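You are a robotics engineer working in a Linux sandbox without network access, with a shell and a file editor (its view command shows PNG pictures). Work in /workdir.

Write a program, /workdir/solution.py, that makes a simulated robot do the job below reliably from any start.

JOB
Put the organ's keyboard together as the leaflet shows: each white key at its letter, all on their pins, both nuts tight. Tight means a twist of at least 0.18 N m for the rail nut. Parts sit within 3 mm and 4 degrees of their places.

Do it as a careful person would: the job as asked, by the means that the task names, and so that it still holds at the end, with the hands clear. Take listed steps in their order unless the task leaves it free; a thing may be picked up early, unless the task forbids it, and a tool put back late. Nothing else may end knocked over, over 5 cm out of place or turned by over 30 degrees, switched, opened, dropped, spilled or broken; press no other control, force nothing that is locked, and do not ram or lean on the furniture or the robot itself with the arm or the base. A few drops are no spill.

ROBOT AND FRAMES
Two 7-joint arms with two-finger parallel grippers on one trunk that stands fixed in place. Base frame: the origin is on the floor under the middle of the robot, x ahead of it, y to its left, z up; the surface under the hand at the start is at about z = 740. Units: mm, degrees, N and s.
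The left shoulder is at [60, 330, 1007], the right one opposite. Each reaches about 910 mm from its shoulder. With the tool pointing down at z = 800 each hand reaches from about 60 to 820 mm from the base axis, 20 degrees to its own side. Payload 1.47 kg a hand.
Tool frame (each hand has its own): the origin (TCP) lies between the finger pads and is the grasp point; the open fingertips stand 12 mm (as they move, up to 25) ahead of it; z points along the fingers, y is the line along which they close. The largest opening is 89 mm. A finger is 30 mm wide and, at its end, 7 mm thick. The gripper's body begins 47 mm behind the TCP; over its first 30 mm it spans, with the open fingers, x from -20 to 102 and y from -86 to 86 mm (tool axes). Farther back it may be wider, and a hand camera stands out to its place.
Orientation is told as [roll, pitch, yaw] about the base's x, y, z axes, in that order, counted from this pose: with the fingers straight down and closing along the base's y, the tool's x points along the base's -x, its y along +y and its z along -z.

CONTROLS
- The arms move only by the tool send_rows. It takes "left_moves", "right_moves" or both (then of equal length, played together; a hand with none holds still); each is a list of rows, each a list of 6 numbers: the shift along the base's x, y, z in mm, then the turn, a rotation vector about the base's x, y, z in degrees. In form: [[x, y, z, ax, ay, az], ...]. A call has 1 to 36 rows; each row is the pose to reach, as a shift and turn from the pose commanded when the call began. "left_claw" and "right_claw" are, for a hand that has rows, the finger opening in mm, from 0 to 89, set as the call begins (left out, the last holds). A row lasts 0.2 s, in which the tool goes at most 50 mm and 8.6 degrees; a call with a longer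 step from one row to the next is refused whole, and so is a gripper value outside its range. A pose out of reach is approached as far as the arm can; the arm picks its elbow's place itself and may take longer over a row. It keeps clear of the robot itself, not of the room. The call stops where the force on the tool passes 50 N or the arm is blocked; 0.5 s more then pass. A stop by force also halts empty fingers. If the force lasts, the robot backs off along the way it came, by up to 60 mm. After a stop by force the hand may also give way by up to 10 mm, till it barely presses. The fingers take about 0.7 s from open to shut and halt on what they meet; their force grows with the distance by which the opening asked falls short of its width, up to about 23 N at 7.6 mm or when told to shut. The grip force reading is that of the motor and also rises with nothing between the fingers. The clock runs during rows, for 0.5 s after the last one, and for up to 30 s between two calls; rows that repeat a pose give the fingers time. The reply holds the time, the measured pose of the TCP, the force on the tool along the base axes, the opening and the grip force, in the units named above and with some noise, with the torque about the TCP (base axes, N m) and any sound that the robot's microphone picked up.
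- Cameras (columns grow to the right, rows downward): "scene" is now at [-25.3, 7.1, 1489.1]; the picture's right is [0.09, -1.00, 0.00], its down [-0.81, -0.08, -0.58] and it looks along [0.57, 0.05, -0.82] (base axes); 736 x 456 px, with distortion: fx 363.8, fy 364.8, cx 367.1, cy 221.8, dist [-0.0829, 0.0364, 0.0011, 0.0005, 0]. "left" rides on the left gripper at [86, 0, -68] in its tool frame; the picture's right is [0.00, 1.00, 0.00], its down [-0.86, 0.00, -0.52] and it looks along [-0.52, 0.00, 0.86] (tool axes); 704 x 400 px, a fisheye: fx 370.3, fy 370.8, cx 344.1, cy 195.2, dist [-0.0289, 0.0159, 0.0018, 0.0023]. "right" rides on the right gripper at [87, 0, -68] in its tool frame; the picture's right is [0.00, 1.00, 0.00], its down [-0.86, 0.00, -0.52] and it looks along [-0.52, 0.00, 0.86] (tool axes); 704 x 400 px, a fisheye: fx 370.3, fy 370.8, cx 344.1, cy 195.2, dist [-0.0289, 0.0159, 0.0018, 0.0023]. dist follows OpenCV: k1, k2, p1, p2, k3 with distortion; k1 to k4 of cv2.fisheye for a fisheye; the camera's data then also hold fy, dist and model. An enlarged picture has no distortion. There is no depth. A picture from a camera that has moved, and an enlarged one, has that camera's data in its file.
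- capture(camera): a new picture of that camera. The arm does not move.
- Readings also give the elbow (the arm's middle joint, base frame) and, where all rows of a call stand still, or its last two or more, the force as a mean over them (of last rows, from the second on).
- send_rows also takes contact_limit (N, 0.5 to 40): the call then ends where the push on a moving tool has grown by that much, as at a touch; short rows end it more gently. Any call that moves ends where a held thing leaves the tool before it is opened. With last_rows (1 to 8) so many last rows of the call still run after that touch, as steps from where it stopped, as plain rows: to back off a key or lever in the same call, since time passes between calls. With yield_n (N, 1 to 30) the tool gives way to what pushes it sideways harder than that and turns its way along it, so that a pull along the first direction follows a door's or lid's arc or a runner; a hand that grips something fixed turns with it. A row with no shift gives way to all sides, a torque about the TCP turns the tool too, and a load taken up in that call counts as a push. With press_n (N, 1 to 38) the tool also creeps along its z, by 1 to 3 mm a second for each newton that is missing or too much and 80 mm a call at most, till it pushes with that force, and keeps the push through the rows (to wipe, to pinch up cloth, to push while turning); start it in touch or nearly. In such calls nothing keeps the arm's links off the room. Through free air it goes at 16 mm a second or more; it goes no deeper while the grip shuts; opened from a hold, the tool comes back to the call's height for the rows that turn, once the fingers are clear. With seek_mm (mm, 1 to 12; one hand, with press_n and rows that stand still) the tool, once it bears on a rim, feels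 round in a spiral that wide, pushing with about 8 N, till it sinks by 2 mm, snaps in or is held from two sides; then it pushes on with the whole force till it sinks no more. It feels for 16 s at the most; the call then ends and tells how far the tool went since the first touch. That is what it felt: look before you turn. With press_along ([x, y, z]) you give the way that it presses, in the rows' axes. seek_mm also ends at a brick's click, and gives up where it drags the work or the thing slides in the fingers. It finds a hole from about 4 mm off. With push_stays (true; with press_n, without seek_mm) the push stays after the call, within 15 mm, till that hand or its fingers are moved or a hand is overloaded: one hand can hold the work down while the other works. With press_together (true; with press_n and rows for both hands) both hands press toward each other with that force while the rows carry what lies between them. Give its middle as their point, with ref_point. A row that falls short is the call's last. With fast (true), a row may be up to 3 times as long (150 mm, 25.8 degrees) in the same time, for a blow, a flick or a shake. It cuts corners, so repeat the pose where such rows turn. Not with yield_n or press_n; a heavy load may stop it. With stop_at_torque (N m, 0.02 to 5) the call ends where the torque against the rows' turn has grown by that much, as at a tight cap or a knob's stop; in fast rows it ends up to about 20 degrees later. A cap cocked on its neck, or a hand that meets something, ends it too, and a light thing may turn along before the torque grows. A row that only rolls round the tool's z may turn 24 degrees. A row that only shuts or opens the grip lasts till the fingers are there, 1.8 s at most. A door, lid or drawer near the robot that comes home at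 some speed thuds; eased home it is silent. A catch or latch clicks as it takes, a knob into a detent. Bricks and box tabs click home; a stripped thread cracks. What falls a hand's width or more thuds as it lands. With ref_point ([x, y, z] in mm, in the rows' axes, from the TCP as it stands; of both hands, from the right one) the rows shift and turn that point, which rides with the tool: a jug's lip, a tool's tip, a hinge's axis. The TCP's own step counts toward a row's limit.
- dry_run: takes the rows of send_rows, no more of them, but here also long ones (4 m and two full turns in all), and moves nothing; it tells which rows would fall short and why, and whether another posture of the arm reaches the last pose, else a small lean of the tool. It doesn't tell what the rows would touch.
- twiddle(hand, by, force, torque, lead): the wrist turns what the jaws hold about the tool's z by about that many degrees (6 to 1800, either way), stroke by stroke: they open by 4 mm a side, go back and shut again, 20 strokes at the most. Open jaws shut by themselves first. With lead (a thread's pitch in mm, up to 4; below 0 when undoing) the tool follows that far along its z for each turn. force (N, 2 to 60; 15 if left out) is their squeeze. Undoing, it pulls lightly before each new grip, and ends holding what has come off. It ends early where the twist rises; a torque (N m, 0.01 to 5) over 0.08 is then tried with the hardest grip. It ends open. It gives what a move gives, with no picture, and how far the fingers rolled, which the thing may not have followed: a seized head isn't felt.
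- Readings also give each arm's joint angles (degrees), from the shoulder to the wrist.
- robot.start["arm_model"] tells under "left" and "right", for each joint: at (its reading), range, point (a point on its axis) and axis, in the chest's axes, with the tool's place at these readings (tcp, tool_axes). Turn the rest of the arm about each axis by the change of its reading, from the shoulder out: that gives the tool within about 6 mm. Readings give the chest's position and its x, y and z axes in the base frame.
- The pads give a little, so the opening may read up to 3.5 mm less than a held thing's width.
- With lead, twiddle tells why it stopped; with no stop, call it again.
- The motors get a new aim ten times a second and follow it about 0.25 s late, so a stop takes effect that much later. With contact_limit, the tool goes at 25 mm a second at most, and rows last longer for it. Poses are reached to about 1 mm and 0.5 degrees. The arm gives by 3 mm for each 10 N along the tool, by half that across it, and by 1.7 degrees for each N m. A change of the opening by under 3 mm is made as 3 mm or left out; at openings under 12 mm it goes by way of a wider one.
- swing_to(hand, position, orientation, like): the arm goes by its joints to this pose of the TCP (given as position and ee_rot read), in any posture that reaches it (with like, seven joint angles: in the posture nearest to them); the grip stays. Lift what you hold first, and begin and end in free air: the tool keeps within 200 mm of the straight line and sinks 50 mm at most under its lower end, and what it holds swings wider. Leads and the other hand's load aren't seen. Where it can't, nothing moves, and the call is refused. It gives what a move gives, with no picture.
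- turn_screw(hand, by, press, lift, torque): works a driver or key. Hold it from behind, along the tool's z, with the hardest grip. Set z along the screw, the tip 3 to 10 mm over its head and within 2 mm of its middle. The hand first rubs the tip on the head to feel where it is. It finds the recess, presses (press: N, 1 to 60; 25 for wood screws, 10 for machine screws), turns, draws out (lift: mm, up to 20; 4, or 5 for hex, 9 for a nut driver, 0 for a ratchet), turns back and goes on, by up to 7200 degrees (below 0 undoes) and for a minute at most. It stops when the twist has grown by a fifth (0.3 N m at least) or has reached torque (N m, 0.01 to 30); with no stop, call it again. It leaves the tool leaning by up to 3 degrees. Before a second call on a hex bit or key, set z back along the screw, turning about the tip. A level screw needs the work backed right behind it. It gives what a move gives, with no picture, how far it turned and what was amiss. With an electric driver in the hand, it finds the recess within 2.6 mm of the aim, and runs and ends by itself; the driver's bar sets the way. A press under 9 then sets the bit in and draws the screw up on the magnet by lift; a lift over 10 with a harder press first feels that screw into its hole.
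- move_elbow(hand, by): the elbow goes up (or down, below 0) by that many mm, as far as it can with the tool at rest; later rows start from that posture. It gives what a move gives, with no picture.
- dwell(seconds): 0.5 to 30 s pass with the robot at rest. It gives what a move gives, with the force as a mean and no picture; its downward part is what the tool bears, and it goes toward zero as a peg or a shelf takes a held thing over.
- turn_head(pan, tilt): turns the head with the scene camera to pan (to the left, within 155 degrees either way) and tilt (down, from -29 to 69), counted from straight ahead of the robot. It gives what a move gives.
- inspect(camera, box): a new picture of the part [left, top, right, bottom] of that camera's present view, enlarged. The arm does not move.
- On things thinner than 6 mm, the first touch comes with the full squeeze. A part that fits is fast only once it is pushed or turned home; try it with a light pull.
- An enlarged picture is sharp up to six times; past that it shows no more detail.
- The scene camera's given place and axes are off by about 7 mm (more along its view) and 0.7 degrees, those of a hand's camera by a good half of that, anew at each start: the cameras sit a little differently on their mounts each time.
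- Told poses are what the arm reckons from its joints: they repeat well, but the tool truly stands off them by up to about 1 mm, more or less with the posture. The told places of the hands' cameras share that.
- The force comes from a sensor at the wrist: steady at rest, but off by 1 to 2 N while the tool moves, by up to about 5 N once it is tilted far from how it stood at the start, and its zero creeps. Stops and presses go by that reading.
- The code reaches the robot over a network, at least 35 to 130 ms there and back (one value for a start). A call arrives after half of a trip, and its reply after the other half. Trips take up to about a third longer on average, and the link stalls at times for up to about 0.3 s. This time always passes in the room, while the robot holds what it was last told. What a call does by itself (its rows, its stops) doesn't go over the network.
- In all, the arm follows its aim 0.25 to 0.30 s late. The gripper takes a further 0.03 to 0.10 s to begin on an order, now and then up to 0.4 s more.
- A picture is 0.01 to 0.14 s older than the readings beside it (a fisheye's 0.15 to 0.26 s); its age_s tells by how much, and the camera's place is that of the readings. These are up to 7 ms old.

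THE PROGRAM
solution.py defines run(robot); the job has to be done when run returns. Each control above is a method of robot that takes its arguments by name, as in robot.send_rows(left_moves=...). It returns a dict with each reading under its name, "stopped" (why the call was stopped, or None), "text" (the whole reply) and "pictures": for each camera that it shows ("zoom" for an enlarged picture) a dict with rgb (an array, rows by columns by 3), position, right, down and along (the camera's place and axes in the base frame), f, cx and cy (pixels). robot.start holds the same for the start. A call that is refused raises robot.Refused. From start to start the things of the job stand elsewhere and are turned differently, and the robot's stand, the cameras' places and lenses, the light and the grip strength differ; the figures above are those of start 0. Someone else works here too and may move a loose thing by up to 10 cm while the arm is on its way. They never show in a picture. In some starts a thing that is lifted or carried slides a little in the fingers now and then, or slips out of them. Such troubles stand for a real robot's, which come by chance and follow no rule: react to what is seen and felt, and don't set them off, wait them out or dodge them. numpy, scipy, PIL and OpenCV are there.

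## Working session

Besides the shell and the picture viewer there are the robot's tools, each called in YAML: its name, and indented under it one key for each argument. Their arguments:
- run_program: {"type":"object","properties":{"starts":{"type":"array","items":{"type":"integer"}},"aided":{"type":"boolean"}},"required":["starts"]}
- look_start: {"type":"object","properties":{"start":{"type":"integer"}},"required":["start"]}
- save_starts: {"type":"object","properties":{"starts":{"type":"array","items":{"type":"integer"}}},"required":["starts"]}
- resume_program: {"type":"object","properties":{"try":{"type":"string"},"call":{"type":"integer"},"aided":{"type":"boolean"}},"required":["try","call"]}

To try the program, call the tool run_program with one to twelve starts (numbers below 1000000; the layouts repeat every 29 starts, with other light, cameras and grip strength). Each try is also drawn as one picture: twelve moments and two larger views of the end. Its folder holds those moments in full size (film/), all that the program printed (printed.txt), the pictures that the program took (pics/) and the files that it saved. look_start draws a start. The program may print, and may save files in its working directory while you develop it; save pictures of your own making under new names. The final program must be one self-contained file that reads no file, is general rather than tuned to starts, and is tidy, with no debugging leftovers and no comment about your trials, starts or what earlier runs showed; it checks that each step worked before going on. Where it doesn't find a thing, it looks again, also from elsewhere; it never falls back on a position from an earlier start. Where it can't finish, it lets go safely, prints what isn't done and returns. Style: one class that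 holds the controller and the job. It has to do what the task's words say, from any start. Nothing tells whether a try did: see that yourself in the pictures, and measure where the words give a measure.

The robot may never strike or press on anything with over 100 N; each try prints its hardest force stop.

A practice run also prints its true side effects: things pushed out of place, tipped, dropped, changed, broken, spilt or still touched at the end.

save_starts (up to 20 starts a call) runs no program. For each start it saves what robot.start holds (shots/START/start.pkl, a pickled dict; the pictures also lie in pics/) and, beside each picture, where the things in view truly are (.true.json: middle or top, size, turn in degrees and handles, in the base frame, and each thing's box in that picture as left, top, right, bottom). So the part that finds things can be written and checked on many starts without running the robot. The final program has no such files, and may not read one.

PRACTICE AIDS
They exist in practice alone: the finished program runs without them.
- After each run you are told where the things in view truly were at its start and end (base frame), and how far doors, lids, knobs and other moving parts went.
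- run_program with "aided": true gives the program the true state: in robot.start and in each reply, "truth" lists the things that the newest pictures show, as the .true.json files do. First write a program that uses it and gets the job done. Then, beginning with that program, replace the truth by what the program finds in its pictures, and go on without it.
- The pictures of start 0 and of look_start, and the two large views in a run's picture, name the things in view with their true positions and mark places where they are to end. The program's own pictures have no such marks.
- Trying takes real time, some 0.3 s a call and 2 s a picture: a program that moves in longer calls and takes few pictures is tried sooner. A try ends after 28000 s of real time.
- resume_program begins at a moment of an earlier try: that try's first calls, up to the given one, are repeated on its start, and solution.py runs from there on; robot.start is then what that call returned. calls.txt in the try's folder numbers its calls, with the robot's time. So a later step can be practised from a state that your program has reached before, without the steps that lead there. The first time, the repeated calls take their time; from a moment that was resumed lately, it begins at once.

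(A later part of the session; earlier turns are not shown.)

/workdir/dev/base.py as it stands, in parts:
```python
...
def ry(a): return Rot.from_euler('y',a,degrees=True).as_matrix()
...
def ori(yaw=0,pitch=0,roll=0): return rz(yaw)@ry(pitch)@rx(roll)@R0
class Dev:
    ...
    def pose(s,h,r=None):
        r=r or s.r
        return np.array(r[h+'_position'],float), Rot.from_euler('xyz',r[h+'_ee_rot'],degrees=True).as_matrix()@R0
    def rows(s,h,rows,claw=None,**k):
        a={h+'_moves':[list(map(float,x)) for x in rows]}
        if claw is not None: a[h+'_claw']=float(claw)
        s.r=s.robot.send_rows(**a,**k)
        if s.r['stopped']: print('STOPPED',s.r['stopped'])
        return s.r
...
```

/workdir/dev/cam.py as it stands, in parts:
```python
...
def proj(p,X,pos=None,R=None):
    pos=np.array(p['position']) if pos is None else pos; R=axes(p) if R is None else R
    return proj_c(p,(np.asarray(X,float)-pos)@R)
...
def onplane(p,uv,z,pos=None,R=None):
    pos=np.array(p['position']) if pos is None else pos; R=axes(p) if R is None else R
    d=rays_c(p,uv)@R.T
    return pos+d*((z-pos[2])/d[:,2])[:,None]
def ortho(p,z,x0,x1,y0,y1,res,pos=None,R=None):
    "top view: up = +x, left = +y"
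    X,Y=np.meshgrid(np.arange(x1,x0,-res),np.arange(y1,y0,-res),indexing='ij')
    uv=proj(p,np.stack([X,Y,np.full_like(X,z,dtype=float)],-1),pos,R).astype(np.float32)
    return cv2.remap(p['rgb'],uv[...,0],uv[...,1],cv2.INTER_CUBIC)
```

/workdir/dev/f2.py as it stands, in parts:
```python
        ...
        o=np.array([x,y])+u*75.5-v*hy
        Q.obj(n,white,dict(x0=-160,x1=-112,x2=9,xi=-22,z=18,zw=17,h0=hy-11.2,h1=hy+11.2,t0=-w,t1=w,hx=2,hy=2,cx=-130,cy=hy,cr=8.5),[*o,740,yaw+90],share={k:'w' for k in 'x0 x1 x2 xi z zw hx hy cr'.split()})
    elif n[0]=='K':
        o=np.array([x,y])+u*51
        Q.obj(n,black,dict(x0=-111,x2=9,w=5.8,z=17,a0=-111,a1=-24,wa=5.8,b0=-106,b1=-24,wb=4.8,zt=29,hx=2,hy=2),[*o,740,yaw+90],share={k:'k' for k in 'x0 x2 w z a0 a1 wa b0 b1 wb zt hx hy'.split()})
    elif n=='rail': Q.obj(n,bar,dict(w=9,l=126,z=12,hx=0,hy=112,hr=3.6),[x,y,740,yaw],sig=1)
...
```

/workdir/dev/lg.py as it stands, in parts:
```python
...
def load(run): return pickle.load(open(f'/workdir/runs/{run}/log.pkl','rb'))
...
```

View /workdir/tmp/m.png

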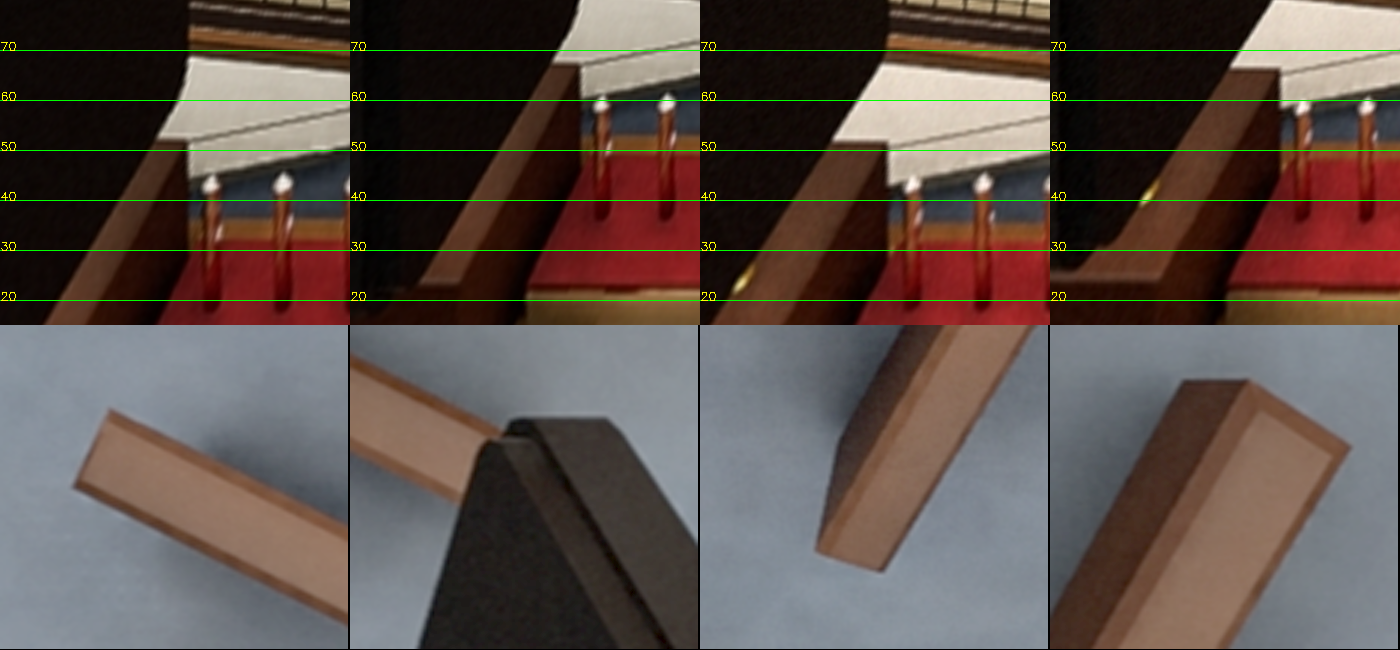

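```bash
cd /workdir; sed -i "s/xi=-22,z=18/xi=-27,z=18/; s/a1=-24,wa=5.8,b0=-106,b1=-24/a1=-27,wa=5.5,b0=-108,b1=-27.5/; s/cr=8.5/cr=8/" dev/f2.py; python3 dev/f2.py | grep -E '^(w|k)\.'; cat > dev/lay.py <<'EOF'
from cam import *
import json
np.set_printoptions(precision=0,suppress=True,linewidth=200)
def truth(s):
    T={}
    for cc in ['scene','left','right']:
        for t in json.load(open(f'/workdir/shots/{s}/pics/000_{cc}.true.json'))['things']: T[(t['name'],tuple(t['centre']))]=t
    return list(T.values())
if __name__=='__main__':
  gaps=[]
  for s in range(20):
    st=pickle.load(open(f'shots/{s}/start.pkl','rb')); p=st['pictures']['scene']
    o=ortho(p,740,0,1300,-1000,1100,5).astype(float)
    m=((o[...,2]>1.2*o[...,0])&(o[...,2]>35)&(o[...,2]<150)).astype(np.uint8); m=cv2.morphologyEx(m,cv2.MORPH_OPEN,np.ones((5,5)))
    v,u=np.nonzero(m); X=np.c_[1300-5*v,1100-5*u].astype(np.float32); r=cv2.minAreaRect(X)
    out=[]
    T=truth(s)
    for t in T:
        c=np.array(t['centre'][:2]); S=min(([60,330],[60,-330]),key=lambda a:np.hypot(*(c-a))); d=c-S
        a=t['yaw']+(90 if 'key' in t['name'] else 0); b=abs((a-np.degrees(np.arctan2(d[1],d[0]))+90)%180-90)
        if np.hypot(*d)>715 and 'nut' not in t['name']: out.append((t['name'][:5],int(np.hypot(*d)),int(b)))
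    def seg(t):
        a=np.radians(t['yaw']+(90 if 'key' in t['name'] else 0)); L=max(t['size'][:2]); return np.array(t['centre'][:2])+np.linspace(-.5,.5,40)[:,None]*L*[np.cos(a),np.sin(a)],min(t['size'][:2])/2
    g=sorted(np.linalg.norm(seg(a)[0][:,None]-seg(b)[0],axis=2).min()-seg(a)[1]-seg(b)[1] for i,a in enumerate(T) for b in T[:i])
    print(s,cv2.boxPoints(r).round().astype(int).tolist(),out,np.array(g[:3]))
  L=pickle.load(open('tmp/P1.pkl','rb'))
  j=json.load(open('runs/003_start0/pics/003_zoom.json'))
  B=onplane(j,[(158,425),(607,375)],740); print(B,np.linalg.norm(B[0]-B[1]))
  from scipy.optimize import least_squares
  e=(B[1]-B[0])/np.linalg.norm(B[1]-B[0]); n=np.array([-e[1],e[0],0])
  r=least_squares(lambda x:(proj(j,B+n*x[0]+[0,0,x[1]])-[(107,53),(614,15)]).ravel(),[50,250]); print(r.x,r.fun)
EOF
python3 dev/lay.py
```

```text
w. x0=-161.05(0.3) x1=-111.70(0.2) x2=9.95 xi=-26.20 z=18.49 zw=17.66 hx=2.41 hy=2.01 cr=10.38
k. x0=-109.95(0.3) x2=9.70 w=5.87 z=17.79 a0=-110.25(0.3) a1=-27.80 wa=5.30 b0=-106.21(0.3) b1=-27.96 wb=4.95 zt=28.88 hx=2.48 hy=2.17
0 [[195, -670], [1035, -670], [1035, 595], [195, 595]] [('black', 756, 31)] [18. 18. 20.]
1 [[205, -450], [975, -450], [975, 700], [205, 700]] [('white', 731, 5), ('hold-', 729, 77)] [ 8. 22. 24.]
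2 [[191, -512], [997, -521], [1011, 758], [205, 767]] [('black', 726, 52)] [16. 18. 20.]
3 [[195, 695], [195, -610], [1075, -610], [1075, 695]] [('black', 730, 57), ('hold-', 746, 87)] [18. 20. 24.]
4 [[196, -684], [1012, -690], [1020, 587], [205, 592]] [('white', 716, 61), ('black', 728, 57), ('hold-', 760, 72)] [ 5. 17. 17.]
5 [[199, 727], [205, -565], [1026, -562], [1020, 731]] [] [18. 18. 22.]
6 [[190, -680], [1045, -680], [1045, 600], [190, 600]] [('hold-', 724, 80)] [20. 21. 23.]
7 [[190, -500], [970, -500], [970, 785], [190, 785]] [('black', 729, 56)] [16. 17. 17.]
8 [[193, -499], [1018, -507], [1031, 798], [206, 806]] [('black', 716, 30), ('hold-', 753, 47)] [ 6. 12. 21.]
9 [[144, -696], [978, -732], [1041, 737], [207, 772]] [('black', 834, 57), ('hold-', 715, 71)] [15. 18. 24.]
10 [[191, -505], [1027, -511], [1036, 767], [200, 772]] [('black', 752, 7), ('hold-', 744, 89)] [11. 21. 26.]
11 [[185, -660], [1040, -660], [1040, 625], [185, 625]] [('black', 736, 43)] [19. 19. 21.]
12 [[185, -511], [889, -522], [909, 698], [205, 709]] [] [11. 13. 17.]
13 [[166, 642], [207, -576], [957, -550], [915, 668]] [('hold-', 808, 59)] [20. 22. 22.]
14 [[185, -702], [1037, -719], [1063, 570], [211, 587]] [] [17. 20. 20.]
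15 [[200, -590], [1050, -590], [1050, 695], [200, 695]] [('hold-', 718, 68)] [10. 22. 24.]
16 [[210, -485], [975, -485], [975, 805], [210, 805]] [('hold-', 853, 77)] [12. 36. 37.]
17 [[195, -625], [1015, -625], [1015, 645], [195, 645]] [('hold-', 842, 43)] [19. 20. 25.]
18 [[194, -553], [1059, -561], [1071, 719], [205, 726]] [('hold-', 750, 67)] [ 9. 19. 20.]
19 [[200, -580], [1065, -580], [1065, 700], [200, 700]] [('hold-', 784, 81)] [16. 19. 21.]
[[ 736.3   244.22  740.  ]
 [ 840.44 -160.6   740.  ]] 417.9997692189353
[147.73 258.5 ] [-3.49  2.26 -0.57 -1.8 ]
```

```bash
cd /workdir; cat > dev/e4.py <<'EOF'
def run(robot):
    d=Dev(robot); h='left'; rng=np.random.default_rng(0)
    np.set_printoptions(precision=2,suppress=True,linewidth=200)
    aim=list(d.pose(h))
    def to(P,**k):
        d.rows(h,[np.r_[p-aim[0],Rot.from_matrix(R@aim[1].T).as_rotvec(degrees=True)] for p,R in P],**k); aim[:]=P[-1]
    def err():
        p,R=d.pose(h); return np.r_[p-aim[0],Rot.from_matrix(R@aim[1].T).as_rotvec(degrees=True)]
    p0=aim[0].copy(); G=np.array([660,20,850.]); RG=ry(-10)@ori(180)
    to([(p0+(G*[.8,1,1.1]-p0)*i/24,ori(180*i/24)) for i in range(1,25)])
    def line(p,R,n):
        w=Rot.from_matrix(R@aim[1].T).as_rotvec()
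        return [(aim[0]+(p-aim[0])*i/n,Rot.from_rotvec(w*i/n).as_matrix()@aim[1]) for i in range(1,n+1)]
    def off(v): return G+v[:3],Rot.from_rotvec(v[3:],degrees=True).as_matrix()@RG
    to(line(G,RG,6))
    def stat(n,E): E=np.array(E); print(n,'mean',E.mean(0),'sd',E.std(0),'max',abs(E).max(0))
    E=[];E2=[]
    for i in range(12):
        to(line(*off(rng.normal(size=6)*[12,12,8,2,2,5]),3)+line(G,RG,1)*0); to(line(G,RG,4)+[(G,RG)]); E.append(err())
        to([(G,RG)]*8); E2.append(err())
    stat('random',E); stat('held',E2)
    v=np.array([3,3,3,1,1,1.]); E=[]
    for i in range(8):
        to([off(v),off(v),off(v*.5),off(v*0),off(v*0)]); E.append(err())
    stat('same way',E); print(np.array(E))
    E=[]
    for i in range(8):
        v=rng.choice([-1,1],6)*[2,2,2,.8,.8,.8]
        to([off(v*k) for k in (1,1,-.8,-.8,.6,.6,-.45,-.45,.3,.3,-.15,-.15,0,0)]); E.append(err())
    stat('dither',E)
    for rep in range(2):
        to(line(G,RG,4)+[(G,RG)]); print('down',err())
        for i in range(8):
            to(line(aim[0]-[0,0,4],RG,2)); print(err())
    for ax,st in((1,.25),(5,.1)):
        to(line(G,RG,4)); o=[]
        for i in list(range(1,12))+list(range(11,-1,-1)):
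            v=np.zeros(6); v[ax]=st*i; to([off(v)]); o.append(err()[ax])
        print(ax,np.array(o))
EOF
cat dev/cam.py dev/base.py dev/e4.py > solution.py
```

```text
(no output)
```

run_program:
  starts: [1]

```text
start 1: the program ran to its end; ended at 169 s after 120 calls; force stops 0; side effects: none; picture: runs/007_start1/film.png
truly, at the start (base frame, mm): white organ key middle [495.0, -236.0, 749.0], turned -91.0 degrees; black organ key middle [571.0, 469.0, 754.0], turned -101.0 degrees; white organ key middle [576.0, 387.0, 749.0], turned -90.0 degrees; black organ key middle [680.0, 247.0, 754.0], turned -65.0 degrees; white organ key middle [484.0, 227.0, 749.0], turned -81.0 degrees; white organ key middle [791.0, -334.0, 749.0], turned -85.0 degrees; black organ key middle [556.0, -183.0, 754.0], turned -88.0 degrees; white organ key middle [609.0, 589.0, 749.0], turned -71.0 degrees; black organ key middle [626.0, -311.0, 754.0], turned -74.0 degrees; white organ key middle [460.0, -315.0, 749.0], turned -100.0 degrees; black organ key middle [709.0, -203.0, 754.0], turned 10.0 degrees; white organ key middle [567.0, 339.0, 749.0], turned -89.0 degrees; wide organ key middle [571.0, -141.0, 749.0], turned -89.0 degrees; front strip middle [446.0, 144.0, 751.0], turned 173.0 degrees; hold-down rail middle [788.0, 377.0, 746.0], turned -99.0 degrees; rail nut middle [921.0, -259.0, 748.0], turned -76.0 degrees
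truly, at the end (base frame, mm): white organ key middle [495.0, -236.0, 749.0], turned -91.0 degrees; black organ key middle [571.0, 469.0, 754.0], turned -101.0 degrees; white organ key middle [576.0, 387.0, 749.0], turned -90.0 degrees; black organ key middle [680.0, 247.0, 754.0], turned -65.0 degrees; white organ key middle [484.0, 227.0, 749.0], turned -81.0 degrees; white organ key middle [791.0, -334.0, 749.0], turned -85.0 degrees; black organ key middle [556.0, -183.0, 754.0], turned -88.0 degrees; white organ key middle [609.0, 589.0, 749.0], turned -71.0 degrees; black organ key middle [626.0, -311.0, 754.0], turned -74.0 degrees; white organ key middle [460.0, -315.0, 749.0], turned -100.0 degrees; black organ key middle [709.0, -203.0, 754.0], turned 10.0 degrees; white organ key middle [567.0, 339.0, 749.0], turned -89.0 degrees; wide organ key middle [571.0, -141.0, 749.0], turned -89.0 degrees; front strip middle [446.0, 144.0, 751.0], turned 173.0 degrees; hold-down rail middle [788.0, 377.0, 746.0], turned -99.0 degrees; rail nut middle [921.0, -259.0, 748.0], turned -76.0 degrees
random mean [-0.02 -0.22  0.04 -0.04  0.01  0.  ] sd [0.25 0.17 0.24 0.15 0.13 0.13] max [0.5  0.6  0.4  0.3  0.2  0.22]
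held mean [ 0.01 -0.19  0.07 -0.05  0.01 -0.01] sd [0.23 0.17 0.25 0.16 0.13 0.13] max [0.5  0.6  0.5  0.3  0.2  0.24]
same way mean [ 0.2   0.1  -0.05  0.05  0.09  0.06] sd [0.16 0.28 0.25 0.13 0.11 0.14] max [0.4  0.6  0.5  0.2  0.3  0.23]
[[ 0.    0.1  -0.3   0.2   0.1   0.03]
 [ 0.2   0.2   0.1   0.1   0.    0.12]
 [ 0.3   0.1  -0.1   0.1   0.    0.22]
 [ 0.3  -0.2  -0.3   0.1  -0.   -0.18]
 [ 0.3  -0.1  -0.3  -0.2   0.2   0.17]
 [ 0.4  -0.3   0.    0.2   0.    0.23]
 [ 0.2   0.6   0.   -0.1   0.1  -0.12]
 [-0.1   0.4   0.5  -0.    0.3  -0.  ]]
dither mean [ 0.    0.16  0.17 -0.04  0.05 -0.06] sd [0.34 0.29 0.19 0.17 0.19 0.17] max [0.7  0.7  0.5  0.39 0.3  0.32]
down [-0.3  -0.3   0.1   0.1   0.1  -0.08]
[-0.1  -0.3   0.2   0.1   0.1  -0.08]
[ 0.1  -0.5   0.2   0.1   0.1  -0.08]
[ 0.2  -0.4  -0.3   0.1   0.1  -0.08]
[ 0.3  -0.5   0.1   0.1   0.1  -0.08]
[ 0.1  -0.2  -0.6   0.1   0.2  -0.08]
[ 0.   -0.2   0.3   0.1   0.1  -0.08]
[ 0.2  -0.4   0.2   0.1   0.1  -0.08]
[ 0.3  -0.4   0.    0.1   0.1  -0.08]
down [-0.3   0.1   0.    0.1   0.1  -0.08]
[ 0.   -0.1   0.    0.1   0.1  -0.08]
[ 0.3  -0.2   0.3   0.1   0.1  -0.08]
[ 0.2  -0.1   0.2   0.1   0.1  -0.08]
[ 0.3  -0.5   0.2   0.1   0.1  -0.08]
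[-0.1   0.   -0.1   0.1   0.1  -0.08]
[ 0.3   0.3   0.3   0.1   0.1  -0.08]
[ 0.3   0.2   0.2   0.1   0.1  -0.08]
[ 0.3   0.    0.    0.1   0.1  -0.08]
1 [-0.35 -0.6  -0.85  0.1  -0.25 -0.5  -0.75 -1.   -0.25 -0.6  -0.85 -0.85 -0.6  -0.35 -0.1  -0.85 -0.6  -0.35 -0.1   0.15 -0.5  -0.25  0.  ]
5 [-0.18 -0.28  0.22  0.02 -0.08 -0.18 -0.28  0.12  0.02 -0.08 -0.18 -0.18 -0.08  0.02  0.12  0.22 -0.18 -0.08  0.02  0.12  0.22 -0.18 -0.08]
```

```bash
cd /workdir && ls -la . dev runs && cat dev/cam.py dev/base.py
```

```text
.:
total 44
drwxr-xr-x  8 agent agent 4096 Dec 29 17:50 .
drwxr-xr-x 22 root  root  4096 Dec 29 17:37 ..
drwxr-xr-x  2 agent agent 4096 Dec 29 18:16 dev
drwxr-xr-x  2 agent agent 4096 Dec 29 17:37 pics
drwxr-xr-x  8 agent agent 4096 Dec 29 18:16 runs
drwxr-xr-x 22 agent agent 4096 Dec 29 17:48 shots
-rw-r--r--  1 agent agent 8308 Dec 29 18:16 solution.py
drwxr-xr-x  3 agent agent 4096 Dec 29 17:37 start0
drwxr-xr-x  2 agent agent 4096 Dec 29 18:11 tmp

dev:
total 96
drwxr-xr-x 2 agent agent 4096 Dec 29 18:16 .
drwxr-xr-x 8 agent agent 4096 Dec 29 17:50 ..
-rw-r--r-- 1 agent agent 1140 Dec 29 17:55 ba1.py
-rw-r--r-- 1 agent agent 1717 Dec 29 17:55 ba2.py
-rw-r--r-- 1 agent agent 4569 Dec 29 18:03 base.py
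-rw-r--r-- 1 agent agent 1808 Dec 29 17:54 cam.py
-rw-r--r-- 1 agent agent 1162 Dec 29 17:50 e1.py
-rw-r--r-- 1 agent agent 1910 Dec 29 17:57 e2.py
-rw-r--r-- 1 agent agent 2167 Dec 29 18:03 e3.py
-rw-r--r-- 1 agent agent 1931 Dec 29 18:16 e4.py
-rw-r--r-- 1 agent agent  734 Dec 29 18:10 f1.py
-rw-r--r-- 1 agent agent 2174 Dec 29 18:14 f2.py
-rw-r--r-- 1 agent agent 1944 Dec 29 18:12 f3.py
-rw-r--r-- 1 agent agent 9670 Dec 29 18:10 fitdim.py
-rw-r--r-- 1 agent agent  790 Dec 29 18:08 g1.py
-rw-r--r-- 1 agent agent 1908 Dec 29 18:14 lay.py
-rw-r--r-- 1 agent agent  762 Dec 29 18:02 leaf.py
-rw-r--r-- 1 agent agent  486 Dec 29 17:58 lg.py
-rw-r--r-- 1 agent agent  790 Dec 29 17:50 mont.py
-rw-r--r-- 1 agent agent 1203 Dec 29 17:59 o1.py
-rw-r--r-- 1 agent agent 1606 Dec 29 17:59 o2.py

runs:
total 32
drwxr-xr-x 8 agent agent 4096 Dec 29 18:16 .
drwxr-xr-x 8 agent agent 4096 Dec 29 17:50 ..
drwxr-xr-x 3 agent agent 4096 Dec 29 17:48 002_start1
drwxr-xr-x 4 agent agent 4096 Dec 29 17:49 003_start0
drwxr-xr-x 4 agent agent 4096 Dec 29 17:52 004_start0
drwxr-xr-x 4 agent agent 4096 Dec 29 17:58 005_start0
drwxr-xr-x 4 agent agent 4096 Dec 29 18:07 006_start0
drwxr-xr-x 4 agent agent 4096 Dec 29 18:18 007_start1
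import numpy as np, cv2, pickle
from scipy.spatial.transform import Rotation as Rot
def axes(p): 
    R=np.array([p['right'],p['down'],p['along']],float).T
    u,s,vt=np.linalg.svd(R); return u@vt
def proj_c(p,X):
    x=X[...,0]/X[...,2]; y=X[...,1]/X[...,2]
    m=p.get('model'); fy=p.get('fy',p['f'])
    if m=='fisheye':
        r=np.hypot(X[...,0],X[...,1])+1e-12; th=np.arctan2(r,X[...,2]); k=p['dist']
        td=th*(1+k[0]*th**2+k[1]*th**4+k[2]*th**6+k[3]*th**8); x=X[...,0]/r*td; y=X[...,1]/r*td
    elif m=='radial':
        k1,k2,p1,p2,k3=p['dist']; r2=x*x+y*y; g=1+k1*r2+k2*r2**2+k3*r2**3
        x,y=x*g+2*p1*x*y+p2*(r2+2*x*x), y*g+p1*(r2+2*y*y)+2*p2*x*y
    return np.stack([p['f']*x+p['cx'],fy*y+p['cy']],-1)
def proj(p,X,pos=None,R=None):
    pos=np.array(p['position']) if pos is None else pos; R=axes(p) if R is None else R
    return proj_c(p,(np.asarray(X,float)-pos)@R)
def rays_c(p,uv):
    uv=np.asarray(uv,float).reshape(-1,1,2); K=np.array([[p['f'],0,p['cx']],[0,p.get('fy',p['f']),p['cy']],[0,0,1]])
    m=p.get('model')
    if m=='fisheye': q=cv2.fisheye.undistortPoints(uv,K,np.array(p['dist'],float))
    elif m=='radial': q=cv2.undistortPoints(uv,K,np.array(p['dist'],float))
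    else: q=cv2.undistortPoints(uv,K,None)
    return np.c_[q.reshape(-1,2),np.ones(len(q))]
def onplane(p,uv,z,pos=None,R=None):
    pos=np.array(p['position']) if pos is None else pos; R=axes(p) if R is None else R
    d=rays_c(p,uv)@R.T
    return pos+d*((z-pos[2])/d[:,2])[:,None]
def ortho(p,z,x0,x1,y0,y1,res,pos=None,R=None):
    "top view: up = +x, left = +y"
    X,Y=np.meshgrid(np.arange(x1,x0,-res),np.arange(y1,y0,-res),indexing='ij')
    uv=proj(p,np.stack([X,Y,np.full_like(X,z,dtype=float)],-1),pos,R).astype(np.float32)
    return cv2.remap(p['rgb'],uv[...,0],uv[...,1],cv2.INTER_CUBIC)
import numpy as np, cv2, pickle
from scipy.spatial.transform import Rotation as Rot
R0=np.diag([-1.,1.,-1.])
def rz(a): return Rot.from_euler('z',a,degrees=True).as_matrix()
def ry(a): return Rot.from_euler('y',a,degrees=True).as_matrix()
def rx(a): return Rot.from_euler('x',a,degrees=True).as_matrix()
def ori(yaw=0,pitch=0,roll=0): return rz(yaw)@ry(pitch)@rx(roll)@R0
class Dev:
    def __init__(s,robot):
        s.robot=robot; s.r=robot.start; s.log=[]
    def pose(s,h,r=None):
        r=r or s.r
        return np.array(r[h+'_position'],float), Rot.from_euler('xyz',r[h+'_ee_rot'],degrees=True).as_matrix()@R0
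    def rows(s,h,rows,claw=None,**k):
        a={h+'_moves':[list(map(float,x)) for x in rows]}
        if claw is not None: a[h+'_claw']=float(claw)
        s.r=s.robot.send_rows(**a,**k)
        if s.r['stopped']: print('STOPPED',s.r['stopped'])
        return s.r
    def move(s,h,p,R=None,claw=None,step=40,hold=1,**k):
        p0,Ra=s.pose(h)
        d=np.array(p,float)-p0
        w=np.zeros(3) if R is None else Rot.from_matrix(R@Ra.T).as_rotvec(degrees=True)
        n=int(max(1,np.ceil(np.linalg.norm(d)/step),np.ceil(np.linalg.norm(w)/8)))
        rows=[np.r_[d,w]*(i+1)/n for i in range(n)]
        return s.rows(h,rows+[rows[-1]]*hold,claw,**k)
    def grip(s,h,w,n=1):
        return s.rows(h,[[0]*6]*n,w)
    def show(s,h,tag=''):
        r=s.r
        print(tag,h,r['t'],r[h+'_position'],r[h+'_ee_rot'],'F',r[h+'_force'],'M',r[h+'_moment'],'w',r[h+'_gripper_width'],r[h+'_grip_force'],r[h+'_joint angles'],r['stopped'])
    def snap(s,cam,box=None,tag='',h=None):
        r=s.robot.capture(camera=cam) if box is None else s.robot.inspect(camera=cam,box=[float(b) for b in box])
        pic=r['pictures'][cam if box is None else 'zoom']
        e=dict(tag=tag,cam=cam,pic=pic,box=box,poses={k:s.pose(k) for k in('left','right')},keys=list(r.keys()))
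        s.log.append(e)
        return pic
    def save(s,name='log.pkl'):
        pickle.dump(s.log,open(name,'wb'))
SH={'left':np.array([60,330,1007.]),'right':np.array([60,-330,1007.])}
def unit(v): return v/np.linalg.norm(v)
def outward(h,p,z):
    F=p-247*z-SH[h]; a=F@z; b=F-a*z
    return unit(b), np.hypot(a,np.linalg.norm(b)-76)
def twist(h,p,R):
    n,_=outward(h,p,R[:,2]); return np.degrees(np.arctan2(np.cross(n,R[:,0])@R[:,2],n@R[:,0]))
def frame(h,p,z,t):
    n,_=outward(h,p,z); x=Rot.from_rotvec(z*t,degrees=True).apply(n); return np.c_[x,np.cross(z,x),z]
def go(s,h,p,R=None,claw=None,step=40,hold=1,**k):
    p=np.array(p,float); p0,Ra=s.pose(h); R=Ra if R is None else R
    t0=twist(h,p0,Ra); j=s.r[h+'_joint angles'][6]*(-1 if h=='left' else 1); t0+=360*round((j-t0)/360)
    t1=twist(h,p,R)
    if abs(t1)>165 and abs(t1-t0)>180 and abs(t0)>100: t1-=360*np.sign(t1)
    if outward(h,p,R[:,2])[1]>648: print('far',p,outward(h,p,R[:,2])[1])
    def at(u):
        q=p0+(p-p0)*u; return q,frame(h,q,unit(Ra[:,2]*(1-u)+R[:,2]*u),t0+(t1-t0)*u)
    n=max(1,int(np.ceil(np.linalg.norm(p-p0)/step)))
    while True:
        P=[at(i/n) for i in range(n+1)]
        if max(np.degrees(Rot.from_matrix(b[1]@a[1].T).magnitude()) for a,b in zip(P,P[1:]))<8.2: break
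        n+=1
    P=P[1:]+[P[-1]]*hold
    while P:
        c,P=P[:18],P[18:]
        p0,Ra=s.pose(h)
        s.rows(h,[np.r_[q-p0,Rot.from_matrix(Q@Ra.T).as_rotvec(degrees=True)] for q,Q in c],claw,**k)
        if s.r['stopped']: break
    return s.r
Dev.go=go
def zoomat(s,cam,X,size,tag=''):
    pic=s.cams[cam]
    if cam!='scene':
        p,R=s.pose(cam); pos=p+R@np.array([86,0,-68.]); A=R@np.array([[0,1,0],[-.8565,0,-.516],[-.516,0,.8565]]).T
    else: pos=np.array(pic['position']); A=axes(pic)
    u,v=proj(pic,np.array(X,float),pos,A); H,W=pic['rgb'].shape[:2]
    b=[max(0,u-size/2),max(0,v-size*.3),min(W,u+size/2),min(H,v+size*.3)]
    return s.snap(cam,b,tag)
Dev.zoomat=zoomat
CAMP=np.array([86,0,-68.]); CAMR=np.array([[0,1,0],[-.8565,0,-.516],[-.516,0,.8565]]).T
def lookpose(X,dist,R): return np.array(X,float)-dist*(R@CAMR)[:,2]-R@CAMP
def cover(s,h,pts,tag=''):
    pic=s.cams[h]; p,R=s.pose(h); c=(np.array(pts,float)-(p+R@CAMP))@(R@CAMR); q=c[:,:2]/c[:,2:]
    lo,hi=q.min(0),q.max(0); m=(lo+hi)/2; r=min(max(hi-lo)/2*1.05,0.95); m=np.clip(m,-0.55,0.55)
    uv=proj_c(pic,np.array([[m[0]-r,m[1],1],[m[0]+r,m[1],1],[m[0],m[1],1]]))
    v=np.clip((uv[:,1].min()+uv[:,1].max())/2,8,392)
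    return s.snap(h,[max(0,uv[0,0]),v-8,min(704,uv[1,0]),v+8],tag)
Dev.cover=cover
def boxpts(c,size,yaw):
    return np.array([[a,b,z] for a in(-.5,.5) for b in(-.5,.5) for z in(-.5,.5)])*size@rz(yaw).T+c
```

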